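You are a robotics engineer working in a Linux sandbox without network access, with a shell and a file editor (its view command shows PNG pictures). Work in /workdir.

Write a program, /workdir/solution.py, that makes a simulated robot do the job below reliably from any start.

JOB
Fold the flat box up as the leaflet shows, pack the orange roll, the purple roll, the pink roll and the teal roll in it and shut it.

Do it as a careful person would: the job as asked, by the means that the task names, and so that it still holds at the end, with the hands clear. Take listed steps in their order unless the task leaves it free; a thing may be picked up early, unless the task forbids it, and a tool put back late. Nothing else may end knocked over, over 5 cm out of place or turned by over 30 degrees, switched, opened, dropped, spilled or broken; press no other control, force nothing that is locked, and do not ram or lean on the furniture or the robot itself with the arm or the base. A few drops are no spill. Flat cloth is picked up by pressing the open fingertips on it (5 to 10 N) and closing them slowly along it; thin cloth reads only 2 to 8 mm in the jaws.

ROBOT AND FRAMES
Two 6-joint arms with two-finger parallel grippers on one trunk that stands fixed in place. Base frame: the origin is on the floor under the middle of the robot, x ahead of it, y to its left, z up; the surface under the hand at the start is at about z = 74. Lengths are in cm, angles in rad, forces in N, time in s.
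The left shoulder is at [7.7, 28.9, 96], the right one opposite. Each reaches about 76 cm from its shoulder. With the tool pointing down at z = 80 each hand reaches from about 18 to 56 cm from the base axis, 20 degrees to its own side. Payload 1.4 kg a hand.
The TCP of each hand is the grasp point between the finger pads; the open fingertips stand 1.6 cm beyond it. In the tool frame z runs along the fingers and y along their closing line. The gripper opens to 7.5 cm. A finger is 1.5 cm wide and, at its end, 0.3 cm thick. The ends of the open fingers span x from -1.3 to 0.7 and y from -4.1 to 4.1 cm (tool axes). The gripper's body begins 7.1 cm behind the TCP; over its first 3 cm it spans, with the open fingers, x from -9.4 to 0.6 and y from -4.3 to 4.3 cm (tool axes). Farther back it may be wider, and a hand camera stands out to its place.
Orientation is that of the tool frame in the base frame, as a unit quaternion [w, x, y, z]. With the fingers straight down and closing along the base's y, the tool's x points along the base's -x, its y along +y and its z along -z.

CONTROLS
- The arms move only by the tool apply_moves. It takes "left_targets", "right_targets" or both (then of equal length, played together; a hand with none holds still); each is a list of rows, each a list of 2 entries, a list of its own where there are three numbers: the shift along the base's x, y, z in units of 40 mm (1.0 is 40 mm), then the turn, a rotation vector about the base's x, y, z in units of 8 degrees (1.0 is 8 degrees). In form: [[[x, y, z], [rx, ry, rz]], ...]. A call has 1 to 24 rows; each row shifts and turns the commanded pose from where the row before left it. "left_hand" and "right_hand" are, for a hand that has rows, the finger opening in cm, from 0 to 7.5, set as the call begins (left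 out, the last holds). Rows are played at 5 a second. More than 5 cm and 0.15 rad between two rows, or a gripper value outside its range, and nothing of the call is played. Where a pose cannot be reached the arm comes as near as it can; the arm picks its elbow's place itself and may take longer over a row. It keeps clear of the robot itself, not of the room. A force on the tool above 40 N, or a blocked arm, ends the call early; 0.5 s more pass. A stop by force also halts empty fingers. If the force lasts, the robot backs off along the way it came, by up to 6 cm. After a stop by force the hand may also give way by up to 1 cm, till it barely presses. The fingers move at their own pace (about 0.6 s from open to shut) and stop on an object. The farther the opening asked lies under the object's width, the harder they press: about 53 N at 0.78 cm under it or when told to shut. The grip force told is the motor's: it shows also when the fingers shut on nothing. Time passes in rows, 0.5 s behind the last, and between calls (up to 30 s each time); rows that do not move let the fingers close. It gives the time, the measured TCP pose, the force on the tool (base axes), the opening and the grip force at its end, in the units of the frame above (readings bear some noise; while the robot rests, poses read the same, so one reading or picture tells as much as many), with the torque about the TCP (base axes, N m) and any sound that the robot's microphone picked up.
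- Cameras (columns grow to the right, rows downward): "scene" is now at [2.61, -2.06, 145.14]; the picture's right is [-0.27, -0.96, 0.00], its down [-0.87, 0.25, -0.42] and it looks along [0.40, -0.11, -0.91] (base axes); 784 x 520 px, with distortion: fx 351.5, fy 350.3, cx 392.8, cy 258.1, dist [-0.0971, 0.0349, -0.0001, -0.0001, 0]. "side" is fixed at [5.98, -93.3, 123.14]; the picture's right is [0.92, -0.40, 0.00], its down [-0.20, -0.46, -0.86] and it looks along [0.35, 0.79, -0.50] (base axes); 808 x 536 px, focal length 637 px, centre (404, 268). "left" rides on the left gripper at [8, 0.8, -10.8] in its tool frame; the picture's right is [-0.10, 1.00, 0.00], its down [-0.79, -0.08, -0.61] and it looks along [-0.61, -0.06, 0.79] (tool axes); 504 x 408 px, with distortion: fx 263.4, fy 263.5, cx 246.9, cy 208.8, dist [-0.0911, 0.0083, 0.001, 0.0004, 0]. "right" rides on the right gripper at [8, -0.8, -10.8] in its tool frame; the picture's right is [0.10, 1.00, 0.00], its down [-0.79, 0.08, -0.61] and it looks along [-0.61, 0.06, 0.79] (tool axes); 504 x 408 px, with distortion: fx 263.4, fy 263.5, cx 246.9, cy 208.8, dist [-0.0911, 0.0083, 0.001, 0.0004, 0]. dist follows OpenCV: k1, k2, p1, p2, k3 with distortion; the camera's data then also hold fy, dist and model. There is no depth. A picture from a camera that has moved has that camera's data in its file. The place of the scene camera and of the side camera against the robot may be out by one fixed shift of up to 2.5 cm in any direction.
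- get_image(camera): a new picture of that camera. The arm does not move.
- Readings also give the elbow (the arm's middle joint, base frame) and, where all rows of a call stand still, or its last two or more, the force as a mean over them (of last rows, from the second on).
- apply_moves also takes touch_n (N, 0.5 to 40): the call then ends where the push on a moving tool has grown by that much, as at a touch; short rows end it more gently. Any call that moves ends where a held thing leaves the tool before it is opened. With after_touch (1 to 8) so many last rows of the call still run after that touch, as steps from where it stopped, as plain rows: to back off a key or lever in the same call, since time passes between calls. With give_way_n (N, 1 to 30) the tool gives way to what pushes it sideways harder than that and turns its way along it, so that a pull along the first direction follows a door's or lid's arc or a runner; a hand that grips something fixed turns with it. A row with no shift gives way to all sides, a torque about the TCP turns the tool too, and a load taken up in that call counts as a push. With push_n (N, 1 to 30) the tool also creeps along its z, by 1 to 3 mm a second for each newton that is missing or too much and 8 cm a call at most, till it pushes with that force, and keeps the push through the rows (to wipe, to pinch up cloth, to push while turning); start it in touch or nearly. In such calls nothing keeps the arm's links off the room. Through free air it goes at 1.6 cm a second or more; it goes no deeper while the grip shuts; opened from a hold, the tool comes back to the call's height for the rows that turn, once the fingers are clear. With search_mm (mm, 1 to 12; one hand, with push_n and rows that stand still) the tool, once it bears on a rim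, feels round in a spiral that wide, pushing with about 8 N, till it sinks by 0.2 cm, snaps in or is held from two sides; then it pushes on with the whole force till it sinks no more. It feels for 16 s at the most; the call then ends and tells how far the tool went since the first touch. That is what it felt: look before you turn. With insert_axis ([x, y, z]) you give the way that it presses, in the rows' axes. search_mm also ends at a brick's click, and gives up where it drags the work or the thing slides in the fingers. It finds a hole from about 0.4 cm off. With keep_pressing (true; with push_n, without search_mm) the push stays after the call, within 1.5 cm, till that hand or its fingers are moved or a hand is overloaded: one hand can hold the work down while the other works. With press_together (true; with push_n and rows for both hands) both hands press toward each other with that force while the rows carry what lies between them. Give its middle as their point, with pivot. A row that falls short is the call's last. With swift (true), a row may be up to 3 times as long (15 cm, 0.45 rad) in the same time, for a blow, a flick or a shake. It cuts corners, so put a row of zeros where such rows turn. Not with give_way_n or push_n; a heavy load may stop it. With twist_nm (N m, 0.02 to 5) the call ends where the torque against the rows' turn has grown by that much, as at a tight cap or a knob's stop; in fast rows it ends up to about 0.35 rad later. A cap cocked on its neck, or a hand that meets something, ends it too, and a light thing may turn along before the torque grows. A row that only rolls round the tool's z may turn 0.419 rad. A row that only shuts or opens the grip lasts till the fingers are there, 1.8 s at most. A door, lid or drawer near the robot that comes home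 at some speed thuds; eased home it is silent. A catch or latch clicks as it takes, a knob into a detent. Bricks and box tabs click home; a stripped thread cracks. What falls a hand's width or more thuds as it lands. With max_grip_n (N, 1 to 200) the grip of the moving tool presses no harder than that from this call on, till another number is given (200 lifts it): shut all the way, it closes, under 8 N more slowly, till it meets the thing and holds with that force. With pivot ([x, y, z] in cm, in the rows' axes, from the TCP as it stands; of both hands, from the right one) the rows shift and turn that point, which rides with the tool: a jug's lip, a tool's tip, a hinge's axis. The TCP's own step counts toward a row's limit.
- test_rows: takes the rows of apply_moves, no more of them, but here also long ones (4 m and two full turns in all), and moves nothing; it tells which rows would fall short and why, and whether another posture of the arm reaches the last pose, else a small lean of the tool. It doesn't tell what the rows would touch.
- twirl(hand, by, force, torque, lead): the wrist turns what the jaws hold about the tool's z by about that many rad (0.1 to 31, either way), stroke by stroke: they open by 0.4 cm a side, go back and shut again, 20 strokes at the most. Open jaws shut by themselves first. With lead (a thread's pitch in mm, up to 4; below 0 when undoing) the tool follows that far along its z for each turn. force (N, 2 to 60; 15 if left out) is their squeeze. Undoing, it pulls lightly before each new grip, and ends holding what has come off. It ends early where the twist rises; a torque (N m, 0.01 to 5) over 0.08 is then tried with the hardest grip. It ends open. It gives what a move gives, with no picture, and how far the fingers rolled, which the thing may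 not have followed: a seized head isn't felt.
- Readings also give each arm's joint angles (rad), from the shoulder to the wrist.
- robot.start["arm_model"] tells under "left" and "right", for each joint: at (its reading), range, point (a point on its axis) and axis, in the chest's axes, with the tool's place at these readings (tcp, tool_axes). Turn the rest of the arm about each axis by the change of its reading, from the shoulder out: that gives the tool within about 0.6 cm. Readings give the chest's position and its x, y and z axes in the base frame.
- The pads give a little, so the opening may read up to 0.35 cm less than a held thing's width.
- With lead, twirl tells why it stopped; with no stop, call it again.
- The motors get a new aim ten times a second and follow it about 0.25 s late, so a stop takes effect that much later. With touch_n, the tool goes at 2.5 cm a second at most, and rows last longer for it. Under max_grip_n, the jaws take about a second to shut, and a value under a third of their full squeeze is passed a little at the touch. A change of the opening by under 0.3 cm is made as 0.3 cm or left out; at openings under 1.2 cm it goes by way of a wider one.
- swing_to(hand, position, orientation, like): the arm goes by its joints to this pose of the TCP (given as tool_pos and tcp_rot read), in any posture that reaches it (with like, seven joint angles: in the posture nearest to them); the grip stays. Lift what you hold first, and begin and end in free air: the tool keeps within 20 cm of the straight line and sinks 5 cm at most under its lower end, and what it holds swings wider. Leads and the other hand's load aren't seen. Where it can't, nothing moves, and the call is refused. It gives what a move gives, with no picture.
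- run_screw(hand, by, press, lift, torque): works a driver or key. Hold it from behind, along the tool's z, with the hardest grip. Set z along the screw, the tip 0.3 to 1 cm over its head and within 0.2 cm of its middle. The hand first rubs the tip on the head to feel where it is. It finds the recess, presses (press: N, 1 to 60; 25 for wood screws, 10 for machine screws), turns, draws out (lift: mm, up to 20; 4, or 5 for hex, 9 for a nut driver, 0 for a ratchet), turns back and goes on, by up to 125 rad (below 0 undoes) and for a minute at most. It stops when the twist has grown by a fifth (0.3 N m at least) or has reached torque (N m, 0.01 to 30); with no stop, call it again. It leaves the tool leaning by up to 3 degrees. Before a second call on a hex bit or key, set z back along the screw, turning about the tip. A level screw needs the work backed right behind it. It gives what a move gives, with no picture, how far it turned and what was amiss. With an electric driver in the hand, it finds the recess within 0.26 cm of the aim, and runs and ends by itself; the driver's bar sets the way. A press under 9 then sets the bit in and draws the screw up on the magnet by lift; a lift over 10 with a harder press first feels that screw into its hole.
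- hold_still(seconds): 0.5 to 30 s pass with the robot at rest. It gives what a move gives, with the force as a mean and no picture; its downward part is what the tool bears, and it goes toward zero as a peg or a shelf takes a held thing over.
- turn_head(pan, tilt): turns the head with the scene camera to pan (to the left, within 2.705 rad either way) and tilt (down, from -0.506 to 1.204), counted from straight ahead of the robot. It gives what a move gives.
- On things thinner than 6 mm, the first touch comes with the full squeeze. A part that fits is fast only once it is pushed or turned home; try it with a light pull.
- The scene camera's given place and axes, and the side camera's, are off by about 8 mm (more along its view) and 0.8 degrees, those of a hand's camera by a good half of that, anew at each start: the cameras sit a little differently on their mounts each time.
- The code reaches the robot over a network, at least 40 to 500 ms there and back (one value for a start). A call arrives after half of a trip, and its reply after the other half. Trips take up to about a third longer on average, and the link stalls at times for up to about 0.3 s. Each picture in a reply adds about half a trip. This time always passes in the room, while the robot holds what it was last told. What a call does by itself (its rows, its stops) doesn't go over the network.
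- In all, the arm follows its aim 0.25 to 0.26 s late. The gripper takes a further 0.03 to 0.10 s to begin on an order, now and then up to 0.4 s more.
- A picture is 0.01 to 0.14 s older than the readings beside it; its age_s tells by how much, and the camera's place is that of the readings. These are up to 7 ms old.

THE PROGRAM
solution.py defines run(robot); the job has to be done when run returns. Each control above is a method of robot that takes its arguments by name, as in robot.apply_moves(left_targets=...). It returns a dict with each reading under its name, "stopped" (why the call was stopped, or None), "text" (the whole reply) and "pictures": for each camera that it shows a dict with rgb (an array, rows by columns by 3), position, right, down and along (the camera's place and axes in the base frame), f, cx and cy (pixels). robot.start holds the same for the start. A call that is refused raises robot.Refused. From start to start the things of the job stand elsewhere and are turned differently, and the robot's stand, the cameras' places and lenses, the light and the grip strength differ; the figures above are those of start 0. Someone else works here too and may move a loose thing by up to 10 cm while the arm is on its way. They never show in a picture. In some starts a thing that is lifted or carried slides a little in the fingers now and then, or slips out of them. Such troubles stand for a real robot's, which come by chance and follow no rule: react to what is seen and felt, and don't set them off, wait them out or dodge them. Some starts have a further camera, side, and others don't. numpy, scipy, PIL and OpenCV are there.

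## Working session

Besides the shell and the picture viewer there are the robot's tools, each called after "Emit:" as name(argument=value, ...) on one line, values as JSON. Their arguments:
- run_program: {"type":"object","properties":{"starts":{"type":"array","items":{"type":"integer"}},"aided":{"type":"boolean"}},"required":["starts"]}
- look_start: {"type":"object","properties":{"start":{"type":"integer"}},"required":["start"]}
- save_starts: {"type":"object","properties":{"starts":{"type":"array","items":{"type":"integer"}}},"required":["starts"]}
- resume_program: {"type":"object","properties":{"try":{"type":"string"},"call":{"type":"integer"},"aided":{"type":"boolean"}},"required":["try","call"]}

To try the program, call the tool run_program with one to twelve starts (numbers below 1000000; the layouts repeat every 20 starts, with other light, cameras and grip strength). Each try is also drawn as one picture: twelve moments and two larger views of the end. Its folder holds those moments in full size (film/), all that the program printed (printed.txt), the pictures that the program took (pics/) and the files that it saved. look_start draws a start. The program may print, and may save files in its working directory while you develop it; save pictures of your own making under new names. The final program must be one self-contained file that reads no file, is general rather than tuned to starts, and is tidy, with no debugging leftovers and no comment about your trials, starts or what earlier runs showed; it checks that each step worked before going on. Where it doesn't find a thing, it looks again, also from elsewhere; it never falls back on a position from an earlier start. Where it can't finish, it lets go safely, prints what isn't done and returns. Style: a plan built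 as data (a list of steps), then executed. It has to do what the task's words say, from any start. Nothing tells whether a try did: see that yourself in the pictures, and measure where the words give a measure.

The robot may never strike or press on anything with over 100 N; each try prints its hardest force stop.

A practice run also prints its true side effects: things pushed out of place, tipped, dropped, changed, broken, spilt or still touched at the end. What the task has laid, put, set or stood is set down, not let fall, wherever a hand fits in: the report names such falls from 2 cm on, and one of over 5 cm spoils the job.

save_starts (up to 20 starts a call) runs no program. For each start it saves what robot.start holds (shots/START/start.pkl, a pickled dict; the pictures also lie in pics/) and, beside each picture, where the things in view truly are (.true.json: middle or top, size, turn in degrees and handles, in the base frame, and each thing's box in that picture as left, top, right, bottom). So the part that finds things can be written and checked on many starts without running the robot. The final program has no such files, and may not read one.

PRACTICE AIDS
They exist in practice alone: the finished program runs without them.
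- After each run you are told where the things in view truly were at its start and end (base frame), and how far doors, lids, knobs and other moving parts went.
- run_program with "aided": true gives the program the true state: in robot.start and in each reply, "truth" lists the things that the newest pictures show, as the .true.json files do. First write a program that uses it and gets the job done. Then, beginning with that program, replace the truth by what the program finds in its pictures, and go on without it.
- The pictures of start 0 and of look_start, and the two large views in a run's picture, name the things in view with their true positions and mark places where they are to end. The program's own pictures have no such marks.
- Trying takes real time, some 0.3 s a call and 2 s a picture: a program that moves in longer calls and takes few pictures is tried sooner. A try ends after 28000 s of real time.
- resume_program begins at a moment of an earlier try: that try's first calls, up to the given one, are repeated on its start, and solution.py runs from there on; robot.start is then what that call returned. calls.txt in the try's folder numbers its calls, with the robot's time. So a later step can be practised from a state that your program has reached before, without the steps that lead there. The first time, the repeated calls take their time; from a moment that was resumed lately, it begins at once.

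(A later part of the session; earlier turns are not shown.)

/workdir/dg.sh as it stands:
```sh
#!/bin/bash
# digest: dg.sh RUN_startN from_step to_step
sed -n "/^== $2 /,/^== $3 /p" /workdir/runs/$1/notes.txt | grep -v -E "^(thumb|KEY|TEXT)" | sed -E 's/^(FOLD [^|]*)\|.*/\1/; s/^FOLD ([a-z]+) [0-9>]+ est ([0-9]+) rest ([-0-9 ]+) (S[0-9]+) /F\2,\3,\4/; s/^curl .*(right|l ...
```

```bash
cd /workdir; cat src/c_robot.py
```

```text
# ---------------------------------------------------------------- moving the arms

STIFFNESS = vec(8000, 8000, 8000, 1000, 1000, 1000)        # of the motors, N cm / rad
FLEX = vec(2, 2, 3, 10, 10, 10) * 1e-5                     # of what the motors do not read, rad / N cm
STICTION = vec(.005, -.003, .016, .0115, .014, .012)       # how far friction lets a joint trail, rad
STICTION_BY_REACH = vec(0, .00065, 0, 0, 0, 0)             # more of it for each cm that the wrist is out
MOST_GIVE, MOST_LEAD = .42, 12                              # an arm that trails by much more counts as blocked, rad and cm
SAG = vec(0, .0025, .005, 0, 0, 0)
PLATFORM = vec(-40, -42, 79), vec(16.6, 42, 86)             # corners of the plate that carries the arms
LEFTMOST = 48                                              # the arms keep to the right of this
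TRAY_REACH, TRAY_TOP = 6.4, TABLE + 1.2                    # how far the tray may reach round each roll on it
SURE_TABLE = 25                                            # the table's edge may be hidden; it is nearer than this
NEAREST = 28                                               # the box's middle is kept at least so far from the robot
PARKED = {"left": vec(.2, -.3, .4, .9, 0, 0), "right": vec(-1, -.3, .4, .9, 0, 0)}
ERRORS = {"left": slice(3, 9), "right": slice(9, 15), "scene": slice(15, 21)}


class Stopped(Failed):
    """The robot ended a move early."""


def wrench(force, lever=(0, 0, 0)):
    """A force that acts at lever from the TCP."""
    return np.r_[force, np.cross(lever, force)]


def block_distance(points, low, high):
    return np.linalg.norm(np.maximum(np.maximum(low - points, points - high), 0), axis=-1)


def cylinder_distance(points, middle, radius, top):
    out = np.linalg.norm(points[..., :2] - middle, axis=-1) - radius
    return np.hypot(np.maximum(out, 0), np.maximum(points[..., 2] - top, 0))


def leaflet_distance(points, foot, facing):
    offsets = points - foot
    beyond = [offsets @ (cos(30) * facing + sin(30) * UP), np.abs(offsets @ np.cross(UP, facing)) - 23, offsets[..., 2] - 32]
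    return np.linalg.norm(np.maximum(beyond, 0), axis=0)


class Arm(Linkage):
    """One arm. Its true joints are the read ones plus an offset that the hand camera measures."""

    def __init__(self, name, start):
        points = np.array(start["arm_model"][name]["point"]) @ np.array(start["chest axes"]) + start["chest position"]
        super().__init__(vec(*points[0, :2], points[1, 2]))
        self.name = name
        self.offset = np.zeros(6)
        self.mounts = []
        self.unsure = False
        self.read(start)
        self.accept()
        (p, R), view = self.reading, View(start["pictures"][name])
        self.camera = R.T @ (view.eye - p), R.T @ view.R
        self.first_view = view

    def read(self, reply):
        w, *xyz = reply[self.name + "_tcp_rot"]
        self.reading = vec(*reply[self.name + "_tool_pos"]), Rotation.from_quat([*xyz, w]).as_matrix()
        self.felt = vec(*reply[self.name + "_force"], *np.multiply(reply[self.name + "_torque"], 100))
        self.opening = reply[self.name + "_opening"]
        self.squeeze = reply[self.name + "_finger_force"]

    def accept(self):
        """Take the measured pose as the commanded one, as the robot does after a stop."""
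        self.told = self.reading
        self.aim = self.joints(*self.reading)
        self.slack, self.trim, self.load = np.zeros((3, 6))

    @property
    def q(self):
        q = self.joints(*self.reading) + self.offset
        torque = self.jacobian(q).T @ self.felt
        friction = 1.15 * self.stiction(q) * STIFFNESS
        return q + FLEX * (torque - np.clip(torque, -friction, friction))

    @property
    def now(self):
        return self.pose(self.q)

    @property
    def goal(self):
        return self.aim + self.offset

    def lens(self, pose):
        """The hand camera as it would be with the open hand at a pose."""
        lens = copy.copy(self.first_view)
        lens.eye, lens.R = pose[0] + pose[1] @ self.camera[0], pose[1] @ self.camera[1]
        lens.cover(*(part[:-4] for part in self.balls(self.joints(*pose), WIDE)))
        return lens

    def pinches(self):
        return .08 < self.opening < .9

    def stiction(self, q):
        return STICTION + STICTION_BY_REACH * max(np.linalg.norm((self.frames(q)[0][4] - self.base)[:2]), 8)

    def margin(self, q, spare=STRETCHED):
        """How far joints are from their limits; negative where they cannot be reached."""
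        q = q - self.offset
        return np.minimum(q - LOWEST - spare, HIGHEST - q).min(-1)

    def raised(self, q, by):
        """Joints that have the hand higher up, its fingers swung outward where the reach asks for it."""
        p, R = self.pose(q)
        options = [self.joints(p + UP * by, turn(np.cross(p - self.base, UP) / 45, lean) @ R) for lean in (0, 6, 15, 30, 50)]
        return next((o for o in options if self.margin(o) > .02), q)

    def give(self, q, load):
        """How far the joints yield to a load that the hand exerts."""
        places, axes, p, _ = self.frames(q)
        return (np.cross(axes, p[..., None, :] - places) @ load[:3] + axes @ load[3:]) * (1 / STIFFNESS + FLEX)

    def lead(self, q, load):
        """How far the hand has to be sent beyond its place to exert a load."""
        return np.linalg.norm(self.jacobian(q)[:3] @ self.give(q, load))

    def command(self, q, load):
        """The pose to command so that the arm, for all its friction, gets to joints q and exerts load there."""
        aim = q - self.offset
        self.slack = np.clip(self.slack + 400 * (aim - self.aim), -1, 1)
        self.aim, self.load = aim, load
        lead = self.give(q, load) + self.slack * self.stiction(q)
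        lead /= max(1, np.abs(lead).max() / MOST_GIVE, np.linalg.norm(self.jacobian(q)[:3] @ lead) / MOST_LEAD)
        ahead = aim + lead - SAG + self.trim
        self.told = self.pose(np.clip(ahead, LOWEST + .004, HIGHEST - .004))
        return self.told


class Robot:
    """The two arms, and what is known of the things round them."""

    def __init__(self, api):
        self.api = api
        self.arms = {name: Arm(name, api.start) for name in HANDS}
        self.box = None
        self.brink = SURE_TABLE
        self.leaflet = None
        self.bracing = None
        self.carrying = None
        self.rolls = {}
        self.tray = []
        self.packed = set()
        self.clicks = 0
        self.wary = 0       # further room to the robot itself, once its own guard has stepped in
        self.scene_error = np.zeros(6)
        self.doubt = np.diag(np.r_[np.zeros(15), 1.5, 1.5, 1.5, .012, .012, .012] ** 2)
        for name, arm in self.arms.items():
            J = arm.jacobian(arm.q)[:3]
            self.doubt[ERRORS[name], ERRORS[name]] = np.linalg.inv(np.diag(np.radians([1.5, 3, 3, 4, 2.5, 2.5]) ** -2) + J.T @ J)

    def take(self, reply):
        for arm in self.arms.values():
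            arm.read(reply)
        self.clicks += str(reply.get("heard")).count("click")
        return reply

    def play(self, paths, grips=None, loads=None, squeeze=None, wait=0, again=2):
        """Play joint paths, one row a point. A hand's load grows to the given one over the first rows."""
        count = max(map(len, paths.values())) + wait
        poses = {}
        for name, path in paths.items():
            arm = self.arms[name]
            if arm.margin(np.array(path), 0).min() < -.05:
                raise Failed(f"the {name} arm cannot reach there")
        for name, path in paths.items():
            arm = self.arms[name]
            before, after = arm.load, (loads or {}).get(name, np.zeros(6))
            shares = np.minimum(1, np.arange(1, count + 1) / min(4, count))[:, None]
            ramp = after if np.ndim(after) == 2 else before + (after - before) * shares
            poses[name] = [arm.told] + [arm.command(path[min(i, len(path) - 1)], ramp[min(i, len(ramp) - 1)])
                                        for i in range(count)]
        rows = {name: [] for name in paths}
        for i in range(count):
            steps = {name: (p[i + 1][0] - p[i][0], rotation_vector(p[i + 1][1] @ p[i][1].T)) for name, p in poses.items()}
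            parts = 1 + int(max(max(np.linalg.norm(a) / 4.5, np.linalg.norm(b) / .14) for a, b in steps.values()))
            for name, (a, b) in steps.items():
                rows[name] += [[list(a / 4 / parts), list(np.degrees(b) / 8 / parts)]] * parts
        options = {name + "_hand": float(np.clip(width, 0, 7.5)) for name, width in (grips or {}).items()}
        if squeeze:
            options["max_grip_n"] = squeeze
        beyond = max(np.linalg.norm(arm.told[0] - arm.pose(arm.aim)[0]) for arm in map(self.arms.get, paths))
        size = 24 if beyond < 7.5 else 2
        for i in range(0, max(map(len, rows.values())), size):
            reply = self.take(self.api.apply_moves(**{n + "_targets": r[i:i + size] for n, r in rows.items()}, **options))
            options = {}
            stop = reply["stopped"] or next((line for line in reply["text"].splitlines() if "commanded pose is now" in line), None)
            trouble = stop or next((f"{k}: {v}" for k, v in reply.items() if "out of reach" in k), None)
            if trouble:
                break
        else:
            return reply
        jolt = "force on the tool" in trouble and all(np.linalg.norm(self.arms[name].felt[:3]) < 12 for name in paths)
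        self.recover(trouble, bool(stop), paths)
        if not again or not (jolt or "left the tool" in trouble):
            raise Stopped(trouble)
        rest = {name: path[np.abs(np.array(path) - self.arms[name].q).sum(1).argmin():] for name, path in paths.items()}
        return self.play(rest, grips, loads, squeeze, wait, again - 1)

    def recover(self, trouble, both, paths):
        """Take up the commands again after a stop, and with them the press of a hand that held the box."""
        holder = self.bracing if both and self.bracing and self.bracing.name not in paths else None
        hold = holder and (holder.goal, holder.load)
        self.wary += .6 * ("would meet" in trouble)
        for name, arm in self.arms.items():
            if both or name in paths or name in trouble:
                arm.accept()
                arm.unsure |= "reach" in trouble
        for share in (.5, 1) if holder else ():
            self.play({holder.name: [hold[0]]}, loads={holder.name: share * hold[1]}, wait=2)

    def move(self, arm, *poses, step=1.5, swing=5, grip=None, load=None, **options):
        """Move one hand through poses on straight lines, by step cm or swing degrees a row at most."""
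        path, last = [], arm.pose(arm.goal)
        for pose in poses or [last]:
            angle = np.degrees(np.linalg.norm(rotation_vector(pose[1] @ last[1].T)))
            count = max(1, int(np.ceil(max(np.linalg.norm(pose[0] - last[0]) / step, angle / swing))))
            path += [arm.joints(*between(last, pose, (i + 1) / count)) for i in range(count)]
            last = pose
        return self.play({arm.name: path}, None if grip is None else {arm.name: grip},
                         None if load is None else {arm.name: load}, **options)

    def settle(self, arm, within=.12, tries=4, most=.03):
        """Trim the command until the hand is where it was sent."""
        for _ in range(tries):
            error = arm.goal - arm.q
            effects = arm.jacobian(arm.q, arm.now[0] + TIP * arm.now[1][:, 2]) * error * vec(1, 1, 1, 8, 8, 8)[:, None]
            if np.linalg.norm(effects.sum(1)) < within:
                return
            wrong = np.linalg.norm(effects, axis=0) > within / 2
            arm.trim = np.clip(arm.trim + error * (wrong & (arm.slack * np.sign(error) > .9)), -most, most)
            arm.slack = np.where(wrong, np.sign(error), arm.slack)
            self.move(arm, load=arm.load, wait=1)

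    def land(self, arm, pose, gap=.6):
        """Lower the hand in short steps until it touches; how much higher than pose it does."""
        self.move(arm, lifted(pose, gap), step=.5, wait=1)
        for height in np.arange(gap, -2.5, -.3):
            p, R = arm.now
            above = (p - pose[0] + TIP * (R - pose[1])[:, 2])[2]
            if arm.felt[2] > 5.5 or above > height + .85:
                return above
            self.move(arm, lifted(pose, height - .3), wait=1)
        raise Failed("the fingers found nothing to stand on")

    def rise(self, arm, by=5):
        self.play({arm.name: [arm.raised(arm.goal, height) for height in np.linspace(0, by, int(by) + 1)[1:]]})

    def other(self, arm):
        return self.arms["left" if arm.name == "right" else "right"]

    def clearance(self, arm, q, opening, box=None, touching=(), other=True, press=0, graze=1):
        """How far the arm stays from everything at joints q. The fingers may be on the panels named in touching."""
        centres, radii = arm.balls(q, opening)
        soft = centres[..., 2:] - TABLE
        if box or self.box:
            soft = np.concatenate([soft, (box or self.box).distances(centres)], -1)
        if touching:
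            soft[..., :2 * len(FINGER_BALLS), :] += np.where(np.isin(["base"] + NAMES, ["base", *touching]), np.inf, graze)
        soft = soft.min(-1)
        as_told = arm.balls(q - arm.offset + arm.give(q, wrench(-1.2 * press * UP)), opening)[0]
        gaps = [soft, np.minimum(block_distance(centres, *PLATFORM), block_distance(as_told, *PLATFORM)) - .7 - self.wary]
        own = np.linalg.norm(centres[..., None, :] - centres[..., None, UPPER_BALLS, :], axis=-1).min(-1) - 6.5
        own[..., UPPER_BALLS.start:UPPER_BALLS.stop + 7] = np.inf
        gaps += [own, LEFTMOST - centres[..., 1]]
        if self.leaflet:
            gaps.append(leaflet_distance(centres, *self.leaflet))
        if "rolls" not in touching:
            gaps += [cylinder_distance(centres, place, TRAY_REACH - .8, TRAY_TOP) for place in self.tray]
        for place in self.rolls.values():
            gaps.append(cylinder_distance(centres, place, ROLL_RADIUS + .8 * ("rolls" not in touching), ROLL_FLOOR + ROLL_HEIGHT))
            gaps[-1][..., :2 * len(FINGER_BALLS)] += np.inf if "rolls" in touching else 0
        if other is not False:
            partner = self.other(arm)
            joints, width = (partner.goal[None], partner.opening) if other is True else (other, WIDE)
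            places, sizes = partner.balls(joints, width)
            places, sizes = places.reshape(-1, 3), np.tile(sizes, len(places))
            squares = (centres ** 2).sum(-1)[..., None] + (places ** 2).sum(-1) - 2 * centres @ places.T
            gaps.append((np.sqrt(np.maximum(squares, 0)) - sizes).min(-1) - 2.7 - self.wary)
        return (np.min(gaps, 0) - radii).min(-1)

    def travel(self, arm, pose, grip=None):
        """Go to a pose through free air, round whatever is in the way."""
        start, end = arm.goal, arm.joints(*pose)
        if arm.margin(end, 0) < -.03:
            raise Failed(f"the {arm.name} arm cannot reach there")
        width = max(arm.opening, grip or 0)

        def line(*stops):
            return np.concatenate([np.linspace(a, b, 2 + int(np.abs((b - a) * vec(55, 45, 40, 30, 28, 22)).max() / 2.5))[1:]
                                   for a, b in zip(stops, stops[1:])])

        raised = arm.raised
        ends = self.clearance(arm, np.array([start, end]), width)
        routes = [()] + [(raised(start, a), raised(end, b)) for a, b in ((4, 4), (9, 9), (3, 14), (14, 3), (18, 18))]
        random = np.random.default_rng(0)
        for _ in range(150):
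            via = np.clip(raised((start + end) / 2, 8) + random.normal(0, .4, 6), LOWEST + .1, HIGHEST - .1)
            routes.append((raised(start, random.uniform(0, 14)), via, raised(end, random.uniform(0, 14))))
        best = -np.inf, None
        for route in routes:
            path = line(start, *route, end)
            steps = np.arange(1, len(path) + 1)
            wanted = np.minimum(2.5, np.minimum(ends[0] - .2 + .2 * steps, ends[1] - .4 + .2 * steps[::-1]))
            spare = (self.clearance(arm, path, width) - wanted).min()
            best = max(best, (spare, path), key=lambda pair: pair[0])
            if spare >= 0:
                break
        if best[0] < -1.5:
            raise Failed(f"no free way for the {arm.name} hand")
        arm.trim = np.zeros(6)
        self.play({arm.name: best[1]}, None if grip is None else {arm.name: grip}, wait=2)
        if arm.unsure or np.linalg.norm(arm.now[0] - arm.pose(arm.goal)[0]) > 1.9:
            *xyz, w = Rotation.from_matrix(arm.told[1]).as_quat()
            self.take(self.api.swing_to(hand=arm.name, position=list(arm.told[0]), orientation=[w, *xyz]))
            arm.unsure = False

    def park(self, arm):
        self.travel(arm, arm.pose(PARKED[arm.name]), WIDE)

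    def make_way(self, arm, poses):
        """Park the other hand if it is near any of these poses and holds no card."""
        partner = self.other(arm)
        q = arm.joints(np.array([p for p, _ in poses]), np.array([R for _, R in poses]))
        centres = [each.balls(joints, WIDE)[0].reshape(-1, 3) for each, joints in ((arm, q), (partner, partner.goal))]
        if np.linalg.norm(centres[0][:, None] - centres[1], axis=-1).min() < 18 and not partner.pinches():
            self.park(partner)

    # ------------------------------------------------------------ looking

    def view(self, camera):
        """A new picture. A hand camera's pose is corrected by all that is known of its arm."""
        view = View(self.api.get_image(camera=camera)["pictures"][camera])
        if camera in self.arms:
            arm = self.arms[camera]
            place, axes = arm.camera
            arm.reading = placed(view.eye, view.R @ axes.T, place)
            if len(arm.mounts) < 5 and (arm.opening > 5 or not arm.mounts):
                arm.mounts.append(mount_shift(view, arm.reading, arm.opening))
            p, R = arm.now
            view.eye, view.R = p + R @ (place + np.median(arm.mounts, 0)), R @ axes
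        else:
            view = view.shifted(self.scene_error)
        balls = [[part[:-4 if name == camera else None] for part in arm.balls(arm.q, arm.opening)]
                 for name, arm in self.arms.items()]
        view.cover(np.vstack([b[0] for b in balls]), np.concatenate([b[1] for b in balls]) + .1)
        view.sort_pixels()
        return view

    def look(self, camera, ranges=None, slid=.6, guesses=None, view=None):
        """Measure the box with a camera, and with it that camera's own errors. Returns the view, placed against the box.

        ranges gives for each crease in doubt the span that its angle may lie in, slid is how far the box may have moved,
        and guesses are boxes to choose from.
        """
        view, ranges, arm = view or self.view(camera), ranges or {}, self.arms.get(camera)
        tries = []
        for box in guesses or [self.box]:
            link = np.zeros((6, 21))
            link[:, :3] = -np.array([[*X, 0, 0, 0], [*Y, 0, 0, 0], np.radians([*np.cross(UP, view.eye - box.origin), *UP])]).T
            link[:, ERRORS[camera]] = arm.jacobian(arm.q, view.eye) if arm else np.eye(6)
            loose = {name: 3.0 for name in NAMES[1:] if arm and box.angles[name] and name not in ranges}
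            for far in (slid, 2.5 + slid):
                doubt = self.doubt + np.diag(np.r_[far, far, 3 * far, np.zeros(18)] ** 2)
                prior = link @ doubt @ link.T + np.diag(vec(.15, .15, .15, .007, .007, .007) ** 2)
                fit = best_fit(view, box, prior, loose, ranges)
                tries.append((fit.score - 8 * (far > slid), box, link, fit, doubt, prior))
                if fit.agree > .8 * fit.count:
                    break
        _, box, link, fit, doubt, prior = max(tries, key=lambda each: each[0])
        looked(self, camera, fit, tries)
        if not fit.good:
            raise Failed("the box is not seen where it should be")
        gain = doubt @ link.T @ np.linalg.inv(prior)
        change = gain @ fit.change
        self.doubt = doubt - gain @ (prior - fit.spread) @ gain.T
        for name, each in self.arms.items():
            each.offset = each.offset + change[ERRORS[name]]
        self.scene_error = self.scene_error + change[ERRORS["scene"]]
        self.box = Box(box.place + change[:3], {**box.angles, **{name: fit.box.angles[name] for name in ranges}})
        fit.view.eye, fit.view.R = carried((fit.view.eye, fit.view.R), box, self.box, "base")
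        return fit.view
```

```bash
cd /workdir; cat src/g_pack.py src/b_where.py; sed -n 1,75p src/f_twist.py
```

```text
# ---------------------------------------------------------------- packing the rolls

SPOTS = {"orange": (-3.3, -3.3), "purple": (3.3, -3.3), "teal": (3.3, 3.3), "pink": (-3.3, 3.3)}
ON_ROLL, OVER_WALLS = vec(-.35, 0, TIP - .8), 5.5

# Points on a finger's lower part: x, distance beyond the pad, z (tool axes).
FINGER_POINTS = np.array([(x, y, z) for z, edge, thick in ((1.7, -.7, .28), (1, -1.4, .38), (0, -2.1, .55), (-1, -2.8, .75),
                                                            (-2, -3.5, 1.15), (-3.5, -4.5, 1.75), (-5, -5.8, 2.35))
                          for x in np.linspace(edge, .55, 5) for y in (0, thick)])


def on_roll(middle, heading, lean):
    return placed(vec(*middle[:2], ROLL_FLOOR + 1.45), tool(turn(UP, heading) @ X, 0, lean), ON_ROLL)


def grasp_ratings(robot, arm, colour, middle, lean, opening):
    """For each heading of the jaws, how well the hand takes a roll at this place."""
    poses = [on_roll(middle, heading, lean) for heading in range(0, 360, 15)]
    q = np.array([joints_of(arm, [lifted(pose, by) for pose in poses]) for by in (0, OVER_WALLS)])
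    finger = FINGER_POINTS + Y * opening / 2
    points = np.array([p + np.vstack([finger, finger * [1, -1, 1]]) @ R.T for p, R in poses])
    gaps = [robot.box.distances(points)[..., 1:].min(-1)]
    gaps += [cylinder_distance(points, place, ROLL_RADIUS, ROLL_FLOOR + ROLL_HEIGHT) for name, place in robot.rolls.items() if name != colour]
    room = robot.clearance(arm, q, opening, touching=NAMES + ["rolls"], other=False).min(0)
    return np.min([arm.margin(q).min(0) * 10 - .5, room, 2 * np.min(gaps, (0, 2)) - .3, np.full(len(poses), 1.8)], 0)


def plan_carry(robot, colour):
    """The arm, the lean and the two headings that take a roll to its place in the box."""
    options = []
    for arm in robot.arms.values():
        for lean in range(-35, 36, 7):
            takes = grasp_ratings(robot, arm, colour, robot.rolls[colour], lean, WIDE)
            puts = grasp_ratings(robot, arm, colour, robot.box.at((*SPOTS[colour], 0)), lean, 6.4)
            room = min(takes.max(), puts.max())
            headings = [15 * ratings.argmax() for ratings in (takes, puts)]
            options.append((min(room * 2, room + 2 - abs(lean) / 35 + .3 * (arm.name == "left")), (arm, lean, *headings)))
    return max(options, key=lambda option: option[0])


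def see_rolls(robot, view):
    """Note where the rolls are that show in a picture, and name them."""
    found = {colour: find_roll(view, colour) for colour in SPOTS}
    found = {colour: place for colour, place in found.items() if place is not None}
    robot.rolls.update(found)
    return found


def see_packed(robot, view):
    """Note which of the rolls in a picture lie at their places, clear of where the lid's wings and flap come down."""
    for colour, place in see_rolls(robot, view).items():
        place, leeway = robot.box.local(place), .5 * (colour in robot.packed)
        robot.packed.discard(colour)
        if np.abs(place).max() < 4.3 + leeway and np.linalg.norm(place - SPOTS[colour]) < 1.8 + leeway:
            robot.packed.add(colour)


def holds_roll(arm):
    return abs(arm.opening + .2 - 2 * ROLL_RADIUS) < .7


def set_down(robot, arm, pose):
    robot.move(arm, lifted(pose, OVER_WALLS - .5), lifted(pose, 2.9), step=.6, wait=1)
    robot.settle(arm, .3)
    robot.move(arm, lifted(pose, -.4), step=.5, wait=3)
    robot.move(arm, grip=6.4, wait=4)
    robot.carrying = None
    robot.rise(arm, OVER_WALLS)


def carry(robot, colour):
    """Take a roll across its rim and set it down at its place in the box."""
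    arm, lean, taking, putting = planned(robot, plan_carry, colour)
    note("pack", colour, arm.name, lean, taking, putting)
    expected, spot = robot.rolls[colour], vec(*SPOTS[colour], 0)
    robot.make_way(arm, [lifted(on_roll(*where, lean), 3) for where in ((expected, taking), (robot.box.at(spot), putting))])
    robot.travel(arm, lifted(on_roll(expected, taking, lean), OVER_WALLS), WIDE)
    if colour not in see_rolls(robot, robot.view(arm.name)) or np.linalg.norm(robot.rolls[colour] - expected) > 3:
        raise Failed(f"the {colour} roll is not where it was")
    grasp = on_roll(robot.rolls[colour], taking, lean)
    robot.move(arm, lifted(grasp, 2.6), step=1, wait=1)
    robot.settle(arm, .35)
    robot.move(arm, grasp, step=.6, wait=2)
    robot.move(arm, grip=0, squeeze=20, wait=6)
    if not holds_roll(arm):
        raise Failed(f"the fingers missed the {colour} roll")
    robot.carrying = arm, grasp
    del robot.rolls[colour]
    robot.rise(arm, OVER_WALLS)
    robot.travel(arm, lifted(on_roll(robot.box.at(spot), putting, lean), OVER_WALLS))
    if not holds_roll(arm):
        raise Failed(f"the {colour} roll slipped")
    view = robot.view(arm.name)
    p, R = arm.now
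    held = p + R @ ON_ROLL
    seen = find_roll(view, colour, held[2] - 1.45)
    askew = np.zeros(2) if seen is None else R[:2, 0] * np.clip((seen - held[:2]) @ R[:2, 0], -1.2, 1.2)
    trace("askew", askew, seen is None)
    robot.look(arm.name, view=view)
    set_down(robot, arm, on_roll(robot.box.at(spot)[:2] - askew, putting, lean))
    robot.move(arm, wait=1)
    see_packed(robot, robot.look(arm.name))


# ---------------------------------------------------------------- finding the things on the table

ROLL_RADIUS, ROLL_HEIGHT, ROLL_FLOOR = 2.7, 2.2, TABLE + .3


def find_roll(view, colour, floor=ROLL_FLOOR):
    """The middle of a roll that lies flat at this height; None if it is not seen."""
    mask = tinted(colours(view), colour).astype(np.uint8)
    _, _, stats, middles = cv2.connectedComponentsWithStats(cv2.morphologyEx(mask, cv2.MORPH_CLOSE, np.ones((3, 3))))
    mask = cv2.GaussianBlur(mask.astype(np.float32), (0, 0), 1)
    ring = np.array([turn(UP, angle) @ X for angle in range(0, 360, 8)])
    best = .4, None
    for i in 1 + np.argsort(-stats[1:, 4])[:4]:
        middle = view.on_plane(middles[i], floor + 1.8)[0] - 1.8 * UP
        if stats[i, 4] < 40 or not 10 < middle[0] < 80 or abs(middle[1]) > 80:
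            continue
        for step, count, band in ((.25, 10, .45), (.06, 5, .25)):
            rim = ROLL_RADIUS * ring + ROLL_HEIGHT * UP * (ring @ (view.eye - middle) < ROLL_RADIUS)[:, None]
            shifts = np.stack(np.meshgrid(*[np.arange(-count, count + 1) * step] * 2, 0), -1).reshape(-1, 3)
            inside, outside = (sample(mask, view.project((middle + shifts)[:, None] + rim + k * band * ring)) for k in (-1, 1))
            scores = (inside - outside).mean(1)
            middle = middle + shifts[scores.argmax()]
        best = max(best, (scores.max(), middle[:2]), key=lambda pair: pair[0])
    return best[1]


CELL = .5
MAP = np.stack(np.meshgrid(np.arange(10, 90, CELL), np.arange(-90, 50, CELL), TABLE, indexing="ij"), -1)[:, :, 0]
HIDDEN = MAP[..., 0] < 20       # the robot's own plate hides this much of the table


def from_above(view, image):
    """An image of the scene camera as a map of the table's plane."""
    return sample(image.astype(np.float32), view.project(MAP))


def best_match(evidence, shapes, headings):
    """Where a stencil gathers most evidence, and what share of the best possible. shapes gives its weighted outlines at a heading."""
    best, half = (-np.inf, None), 70
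    for heading in headings:
        stencil = np.zeros((2 * half + 1,) * 2, np.float32)
        for weight, outline in shapes(heading):
            cv2.fillPoly(stencil, [np.int32((outline[:, 1::-1] / CELL + half) * 16)], weight, shift=4)
        scores = cv2.filter2D(np.float32(evidence), -1, stencil, borderType=cv2.BORDER_CONSTANT) / np.abs(stencil).sum()
        cell = np.unravel_index(scores.argmax(), scores.shape)
        best = max(best, (scores[cell], vec(*MAP[cell][:2], heading)), key=lambda pair: pair[0])
    return best


def find_box(view, known=None):
    """The flat blank, or the box in a known shape and near a known place; None if it is not seen."""
    def shapes(heading):
        box = Box((*(known.place[:2] if known else (0, 0)), heading), known and known.angles)
        for name in NAMES:
            corners = box.on(name, OUTLINES[name]) - view.eye
            yield 1, view.eye + corners * (TABLE - view.eye[2]) / corners[:, 2:] - box.origin

    evidence = (2 * from_above(view, tinted(colours(view), "card")) - 1) * ~HIDDEN
    share, place = best_match(evidence, shapes, known.place[2] + np.arange(-44, 45, 2) if known else np.arange(-180, 180, 2))
    return Box(place, known and known.angles) if share > .3 else None


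def find_leaflet(view):
    """The middle of the leaflet's foot and the level way that it faces; None if it is not seen."""
    def shapes(heading):
        for weight, front, half in ((-1, -4, 25), (1, 0, 21.5)):
            corners = [(front, -half, 0), (front, half, 0), (7, half + 1, 0), (7, -half - 1, 0)]
            yield weight, np.array(corners) @ turn(UP, heading).T

    hsv = colours(view)
    bright = cv2.morphologyEx(from_above(view, hsv[..., 2]), cv2.MORPH_CLOSE, np.ones((3, 3)))
    bright = np.clip(8 * np.log(bright / np.median(bright[30:110, 60:240]) + .01) - 1.3, -1, 1)
    cream = cv2.blur(from_above(view, (np.abs(hsv[..., 0] - 45) < 35) & (hsv[..., 1] > .04)), (3, 3))
    evidence = np.minimum(bright, 2 * cream - .6) * (1 - from_above(view, tinted(hsv, "card"))) * ~HIDDEN
    share, place = best_match(evidence, shapes, np.arange(-40, 41, 2))
    return (vec(*place[:2], TABLE), -turn(UP, place[2]) @ X) if share > .2 else None


# ---------------------------------------------------------------- folding a raised panel, with the other hand holding the box

BRACING = [(tool(turn(UP, heading) @ X, roll, lean), np.hypot(roll, lean))
           for heading in range(0, 360, 30) for roll in (0, 15, -15, 30, -30, 45, -45) for lean in (0, 20, -20, -40)]


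def pinched(box, name, point, way, flip, back=0):
    """The hand with its fingertips round a point of a panel, pointing along way (both as on the flat blank)."""
    R = box.turns[NAMES.index(name)] @ np.c_[np.cross(UP * flip, way), UP * flip, way]
    return placed(box.on(name, point), R, (0, 0, TIP + back))


def brace_pose(robot, arm, spots, partner, press=5, later=()):
    """A pose that presses the shut fingers on one of these spots; None if there is none.

    It keeps clear of the other arm at the joints partner, and also serves with the box as it is to be later.
    """
    if robot.bracing is arm and not later and robot.clearance(arm, arm.goal, 0, touching=NAMES, other=partner) > 0:
        return arm.pose(arm.goal)
    box = robot.box
    tips = [box.at((*spot, 2 * HALF)[:3]) for spot in spots]
    poses = [placed(tip, R) for tip in tips for R, _ in BRACING]
    p, R = (np.array(part) for part in zip(*poses))
    q = np.array([arm.joints(*pose) for pose in [(p, R), (p + 5 * UP, R)] + [carried((p, R), box, each, "base") for each in later]])
    reach, upright = np.minimum(arm.margin(q).min(0) * 10 - .6, 2), np.tile([1.5 - slant / 50 for _, slant in BRACING], len(tips))
    reach[np.min([arm.pose(joints)[0][:, 0] for joints in q], 0) < robot.brink] = 0
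    flat = [name for name, R, gap in zip(NAMES, box.turns, box.distances(tips[0])) if R[2, 2] > cos(15) or gap < 1.5]
    best = 0, None
    for i in np.argsort(-reach - upright):
        if reach[i] > 0 and reach[i] + upright[i] > best[0]:
            room = min(reach[i], robot.clearance(arm, q[:2, i], 0, None, flat, partner, press, -.5).min(),
                       *(robot.clearance(arm, joints, 0, each, flat, False, press, .3) for joints, each in zip(q[2:, i], later)))
            best = max(best, ((room > 0) * (room + upright[i]), poses[i]), key=lambda pair: pair[0])
    return best[1]


def brace(robot, arm, pose, press=5, slant=0):
    """Hold the box down with one hand."""
    if robot.bracing is arm and np.allclose(pose[0], arm.pose(arm.goal)[0]):
        return
    let_go(robot)
    note("brace", arm.name, ((pose[0] + TIP * pose[1][:, 2] - robot.box.origin) @ robot.box.R).round(1), (pose[1][:, 2] @ robot.box.R).round(1))
    robot.make_way(arm, [pose, lifted(pose, 6)])
    robot.travel(arm, lifted(pose, 5), 0)
    pose = lifted(pose, robot.land(arm, pose))
    held = 0
    try:
        for force in np.r_[np.arange(7, press - 2, 7), press + vec(0, 3, 6, 9)]:
            robot.move(arm, pose, load=wrench((slant - UP) * force, TIP * pose[1][:, 2]), wait=2)
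            held = force
            if force >= press and (arm.felt[2] > .75 * press or np.linalg.norm(arm.told[0] - pose[0]) > 7.8):
                break
    except Stopped:     # the arm gives no more in this posture
        for force in np.linspace(0, max(held - 1, 4), 3)[1:]:
            robot.move(arm, pose, load=wrench((slant - UP) * force, TIP * pose[1][:, 2]), wait=1)
    robot.bracing = arm


def let_go(robot):
    arm, robot.bracing = robot.bracing, None
    if arm:
        robot.move(arm, wait=4)
        robot.rise(arm)


def ear_grips(name):
    """Ways to pinch an ear near its end (point, way, flip), each with the angle at which the inner finger meets the side."""
    side, end = np.sign(PANELS[name][1])
    out, depth = 4.05 if end > 0 else 3.65, 1.75
    for slant in (0, -12, 12, -25, -35):
        way = vec(-side * cos(slant), end * sin(slant), 0)
        for flip in (1, -1):
            edge_slant = slant + 45 * (np.cross(UP * flip, way)[1] * end > 0)
```

```bash
cd /workdir; for s in 28 23 32 35 31; do echo "#### $s"; W=200 ./dg.sh 112_start$s 14 22; done
```

```text
#### 28

== 14 call 1300;F0,1,S25;F15,15,S20;back right 0 10 -1 63 0.9;brace left [-3. 1. 0.3] [ 0.3 -0.5 -0.8];1378 back bw22/22 flap50/50 B43,-13,8 d1.8,0.8,-0.3;1379 done 267s cpu 26 B43,-13,8 d1.3,0.7,-0.5;
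== 15 call 1379;pack orange right 0 45 90;1396 done 73s cpu 10 B43,-13,8 d1.5,0.4,0.0;
== 16 call 1396;pack purple right 0 30 105;1410 done 55s cpu 7 B43,-13,8 d1.4,0.3,-0.6;
== 17 call 1410;pack pink left -28 0 0;1428 done 70s cpu 12 B43,-13,8 d1.0,1.3,-0.2;
== 18 call 1428;pack teal right -21 30 150;1448 done 60s cpu 6 B43,-13,8 d1.4,0.5,-0.4;
== 19 call 1448;1448 done 0s cpu 0 B43,-13,8 d1.4,0.5,-0.4;
== 20 call 1448;shut (-20, 1);brace left [0. 8.3 4.2] [ 0.3 -0.7 -0.7];STOP 1462 1 (left hand): the arm was blocked (hand on something outside);1490 tuck (20, -1) bw91/90 lid66/63 B44,-13,8 d0.7,1.1,1.7;STOP 1509 1 (left hand): the held thing left the tool;STOP 1516 5 (left hand): the held thing left the tool;STOP 1519 4 (left hand): the held thing left the tool;STOP 1523 5 (left hand): the held thing left the tool;STOP 1530 4 (left hand): the held thing left the tool;FAILED UNSEEN;1534 failed bw60/90 lid55/70 flap95/48 B42,-3,6 d-0.6,11.3,-0.3;room -0.0 -0.0 None;room -0.0 -0.0 None;FAILED the arms cannot reach the box as they need to;1542 failed bw59/54 lid55/58 flap98/50 B42,-3,7 d1.3,4.8,0.8;room -0.0 -0.0 None;room -0.0 -0.0 None;FAILED the arms cannot reach the box as they need to;1546 failed B42,-3,7 d1.4,4.7,0.8;room -0.0 -0.0 None;room -0.0 -0.0 None;FAILED the arms cannot reach the box as they need to;1550 failed B42,-3,7 d1.4,4.7,0.8;room -0.0 -0.0 None;room -0.0 -0.0 None;FAILED the arms cannot reach the box as they need to;1554 failed B42,-3,7 d1.4,4.6,0.8;room -0.0 -0.0 None;room -0.0 -0.0 None;FAILED the arms cannot reach the box as they need to;1558 failed B42,-3,7 d1.4,4.6,0.8;room -0.0 -0.0 None;room -0.0 -0.0 None;FAILED the arms cannot reach the box as they need to;1562 failed B42,-3,7 d1.5,4.6,0.8;1562 done 929s cpu 255 B42,-3,7 d1.5,4.6,0.8;
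#### 23

== 14 call 957;F5,6,S25;F21,24,S8;back right 0 20 -1 63 1.2;brace left [0. 1. 0.3] [ 0.4 -0.6 -0.7];1033 back bw20/22 flap48/50 B42,-12,-1 d0.7,0.3,-1.0;1034 done 202s cpu 17 flap48/46 B42,-12,-1 d0.7,0.2,0.0;
== 15 call 1034;pack orange left -21 0 60;1055 done 66s cpu 11 B42,-12,-1 d0.5,0.5,0.1;
== 16 call 1055;pack purple left -35 0 75;1072 done 46s cpu 6 B42,-12,-1 d0.6,0.4,-0.1;
== 17 call 1072;pack pink left -28 0 345;1088 done 53s cpu 8 B42,-12,-1 d0.8,0.8,0.3;
== 18 call 1088;pack teal left -21 0 30;1102 done 48s cpu 7 B42,-12,-1 d0.5,0.4,0.5;
== 19 call 1102;1102 done 0s cpu 0 B42,-12,-1 d0.5,0.4,0.5;
== 20 call 1102;shut (-10, 1);brace left [-0. 8.3 4.2] [ 0.1 -0.7 -0.7];1139 tuck (10, -1) nbe90/91 bw91/90 lid64/62 flap48/49 B42,-12,-2 d0.6,0.7,0.2;STOP 1160 5 (left hand): the held thing left the tool;STOP 1162 4 (left hand): the held thing left the tool;STOP 1168 3 (left hand): the held thing left the tool;1172 tuck (10, -1) bw73/90 lid63/46 flap78/87 B42,-8,-3 d0.7,1.5,0.7;1201 tuck (10, -1) bw82/90 lid69/66 flap78/83 B43,-12,-5 d0.6,0.6,0.2;STOP 1209 5 (left hand): the arm was blocked (hand on something outside);FAILED 5 (left hand): the arm was blocked (hand on something outside);1209 failed lid78/66 flap88/83 B43,-13,-4 d0.5,-0.8,1.2;room -0.0 -0.0 None;room -0.0 -0.0 None;FAILED the arms cannot reach the box as they need to;1219 failed bw60/54 lid51/58 flap78/50 B43,-13,-5 d1.0,-0.1,0.2;room -0.0 -0.0 None;room -0.0 -0.0 None;FAILED the arms cannot reach the box as they need to;1223 failed B43,-13,-5 d1.0,0.0,0.3;room -0.0 -0.0 None;room -0.0 -0.0 None;FAILED the arms cannot reach the box as they need to;1227 failed B43,-13,-5 d1.1,0.0,0.3;room -0.0 -0.0 None;room -0.0 -0.0 None;FAILED the arms cannot reach the box as they need to;1231 failed B43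,-13,-5 d1.1,0.0,0.3;room -0.0 -0.0 None;room -0.0 -0.0 None;FAILED the arms cannot reach the box as they need to;1235 failed B43,-13,-5 d1.1,0.0,0.3;room -0.0 -0.0 None;room -0.0 -0.0 None;FAILED the arms cannot reach the box as they need to;1239 failed B43,-13,-5 d1.1,0.0,0.3;1239 done 1675s cpu 442 B43,-13,-5 d1.1,0.0,0.3;
#### 32

== 14 call 1171;F5,6,S25;F21,22,S8;back right 0 20 -1 63 1.2;brace left [0. 1. 0.3] [-0. -0.6 -0.8];1254 back bw62/22 flap50/50 B41,-12,8 d0.4,0.2,-0.3;1255 done 164s cpu 16 B41,-12,8 d0.3,0.0,-0.7;
== 15 call 1255;pack orange right 7 255 90;1282 done 89s cpu 11 bw22/22 B41,-12,8 d0.4,-0.4,-0.8;
== 16 call 1282;pack purple right 0 45 105;1300 done 36s cpu 4 B41,-12,8 d0.2,-0.7,-1.0;
== 17 call 1300;pack pink left -28 0 0;1316 done 39s cpu 5 B41,-12,8 d0.5,0.3,-1.5;
== 18 call 1316;pack teal right -14 75 150;1341 done 60s cpu 6 B41,-12,8 d0.3,-0.4,-1.0;
== 19 call 1341;1341 done 0s cpu 0 B41,-12,8 d0.3,-0.4,-1.0;
== 20 call 1341;shut (-20, 1);brace left [-0. 8.3 4.2] [ 0.3 -0.7 -0.7];1385 tuck (10, -1) bw91/90 lid62/58 flap50/65 B41,-10,5 d0.2,0.1,-1.0;1401 tuck (10, -1) nbe89/91 bw84/90 lid75/72 flap22/43 B42,-11,5 d-0.5,0.3,-1.2;1428 tuck (10, -1) lid73/69 nwg89/101 flap-0/46 B42,-12,3 d-0.1,0.2,-1.7;STOP 1446 5 (left hand): the arm was blocked (hand on something outside);FAILED 5 (left hand): the arm was blocked (hand on something outside);1446 failed bw87/90 lid92/69 flap-4/46 B42,-12,4 d-0.2,-0.5,-0.7;room -0.0 -0.0 None;room -0.0 -0.0 None;FAILED the arms cannot reach the box as they need to;1456 failed bw79/54 lid56/58 flap2/50 B42,-12,4 d0.9,-0.4,-0.4;room -0.0 -0.0 None;room -0.0 -0.0 None;FAILED the arms cannot reach the box as they need to;1460 failed B42,-12,4 d1.0,-0.4,-0.4;room -0.0 -0.0 None;room -0.0 -0.0 None;FAILED the arms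 cannot reach the box as they need to;1464 failed B42,-12,4 d1.1,-0.4,-0.4;room -0.0 -0.0 None;room -0.0 -0.0 None;FAILED the arms cannot reach the box as they need to;1468 failed B42,-12,4 d1.1,-0.4,-0.4;room -0.0 -0.0 None;room -0.0 -0.0 None;FAILED the arms cannot reach the box as they need to;1472 failed B42,-12,4 d1.1,-0.5,-0.4;room -0.0 -0.0 None;room -0.0 -0.0 None;FAILED the arms cannot reach the box as they need to;1476 failed B42,-12,4 d1.1,-0.5,-0.4;1476 done 1152s cpu 243 B42,-12,4 d1.1,-0.5,-0.4;
#### 35

== 14 call 1142;F5,4,S25;F21,24,S8;back right 0 20 -1 63 1.2;brace left [0. 1. 0.3] [ 0.7 -0.3 -0.7];FAILED UNSEEN;1198 failed flap24/21 B40,-12,-7 d2.4,1.6,0.8;back right 0 20 -1 63 1.2;brace left [0. 1. 0.3] [ 0.7 -0.3 -0.7];1236 back bw22/22 flap50/50 B40,-12,-7 d1.9,0.6,-0.4;1237 done 286s cpu 58 B40,-12,-7 d2.0,0.8,0.6;
== 15 call 1237;pack orange right 0 45 75;1257 done 54s cpu 10 B40,-12,-7 d2.0,0.6,1.1;
== 16 call 1257;pack purple right 0 45 90;1274 done 40s cpu 6 B40,-12,-7 d2.0,0.5,0.9;
== 17 call 1274;pack pink right 7 255 15;1298 done 57s cpu 6 B40,-12,-7 d2.4,0.2,1.6;
== 18 call 1298;pack teal left -14 0 30;FAILED UNSEEN;1322 failed B39,-10,-4 d-1.6,2.9,5.4;FAILED the teal roll cannot be seen;1333 failed B39,-10,-4 d2.4,0.6,1.3;FAILED the teal roll cannot be seen;1343 failed B39,-10,-4 d2.3,0.7,1.2;FAILED the teal roll cannot be seen;1353 failed B39,-10,-4 d2.3,0.7,1.1;FAILED the teal roll cannot be seen;1363 failed B39,-10,-4 d2.3,0.7,1.2;FAILED the teal roll cannot be seen;1373 failed B39,-10,-4 d2.3,0.8,1.1;FAILED the teal roll cannot be seen;1383 failed B39,-10,-4 d2.2,0.8,1.1;1383 done 2239s cpu 1081 B39,-10,-4 d2.2,0.8,1.1;
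#### 31

== 14 call 1059;F1,5,S25;F16,17,S20;back right -1.5 20 -1 63 0.9;brace left [-3. 1. 0.3] [ 0.6 -0.4 -0.7];1134 back bw22/22 flap48/50 B39,-15,-13 d1.2,1.2,0.5;1135 done 161s cpu 16 flap48/46 B39,-15,-13 d1.3,1.0,1.4;
== 15 call 1135;pack orange right 0 30 75;1158 done 53s cpu 9 B39,-15,-13 d1.5,1.0,1.8;
== 16 call 1158;pack purple right -7 30 45;FAILED the purple roll is not where it was;1160 failed B39,-15,-13 d1.5,1.0,1.8;pack purple right -14 90 45;1187 done 228s cpu 70 flap48/50 B39,-15,-13 d1.3,0.9,2.0;
== 17 call 1187;pack pink left -28 0 330;1210 done 67s cpu 10 B39,-15,-13 d0.6,1.7,1.6;
== 18 call 1210;pack teal right -21 45 15;FAILED the fingers missed the teal roll;1222 failed B39,-15,-13 d0.6,1.7,1.6;FAILED the teal roll cannot be seen;1236 failed B39,-15,-13 d1.6,0.6,1.8;FAILED the teal roll cannot be seen;1246 failed B39,-15,-13 d1.5,0.6,1.7;FAILED the teal roll cannot be seen;1256 failed B39,-15,-13 d1.5,0.7,1.7;FAILED the teal roll cannot be seen;1266 failed B39,-15,-13 d1.5,0.7,1.7;FAILED the teal roll cannot be seen;1276 failed B39,-15,-13 d1.4,0.7,1.7;FAILED the teal roll cannot be seen;1286 failed B39,-15,-13 d1.5,0.8,1.7;1286 done 2398s cpu 1370 B39,-15,-13 d1.5,0.8,1.7;
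```

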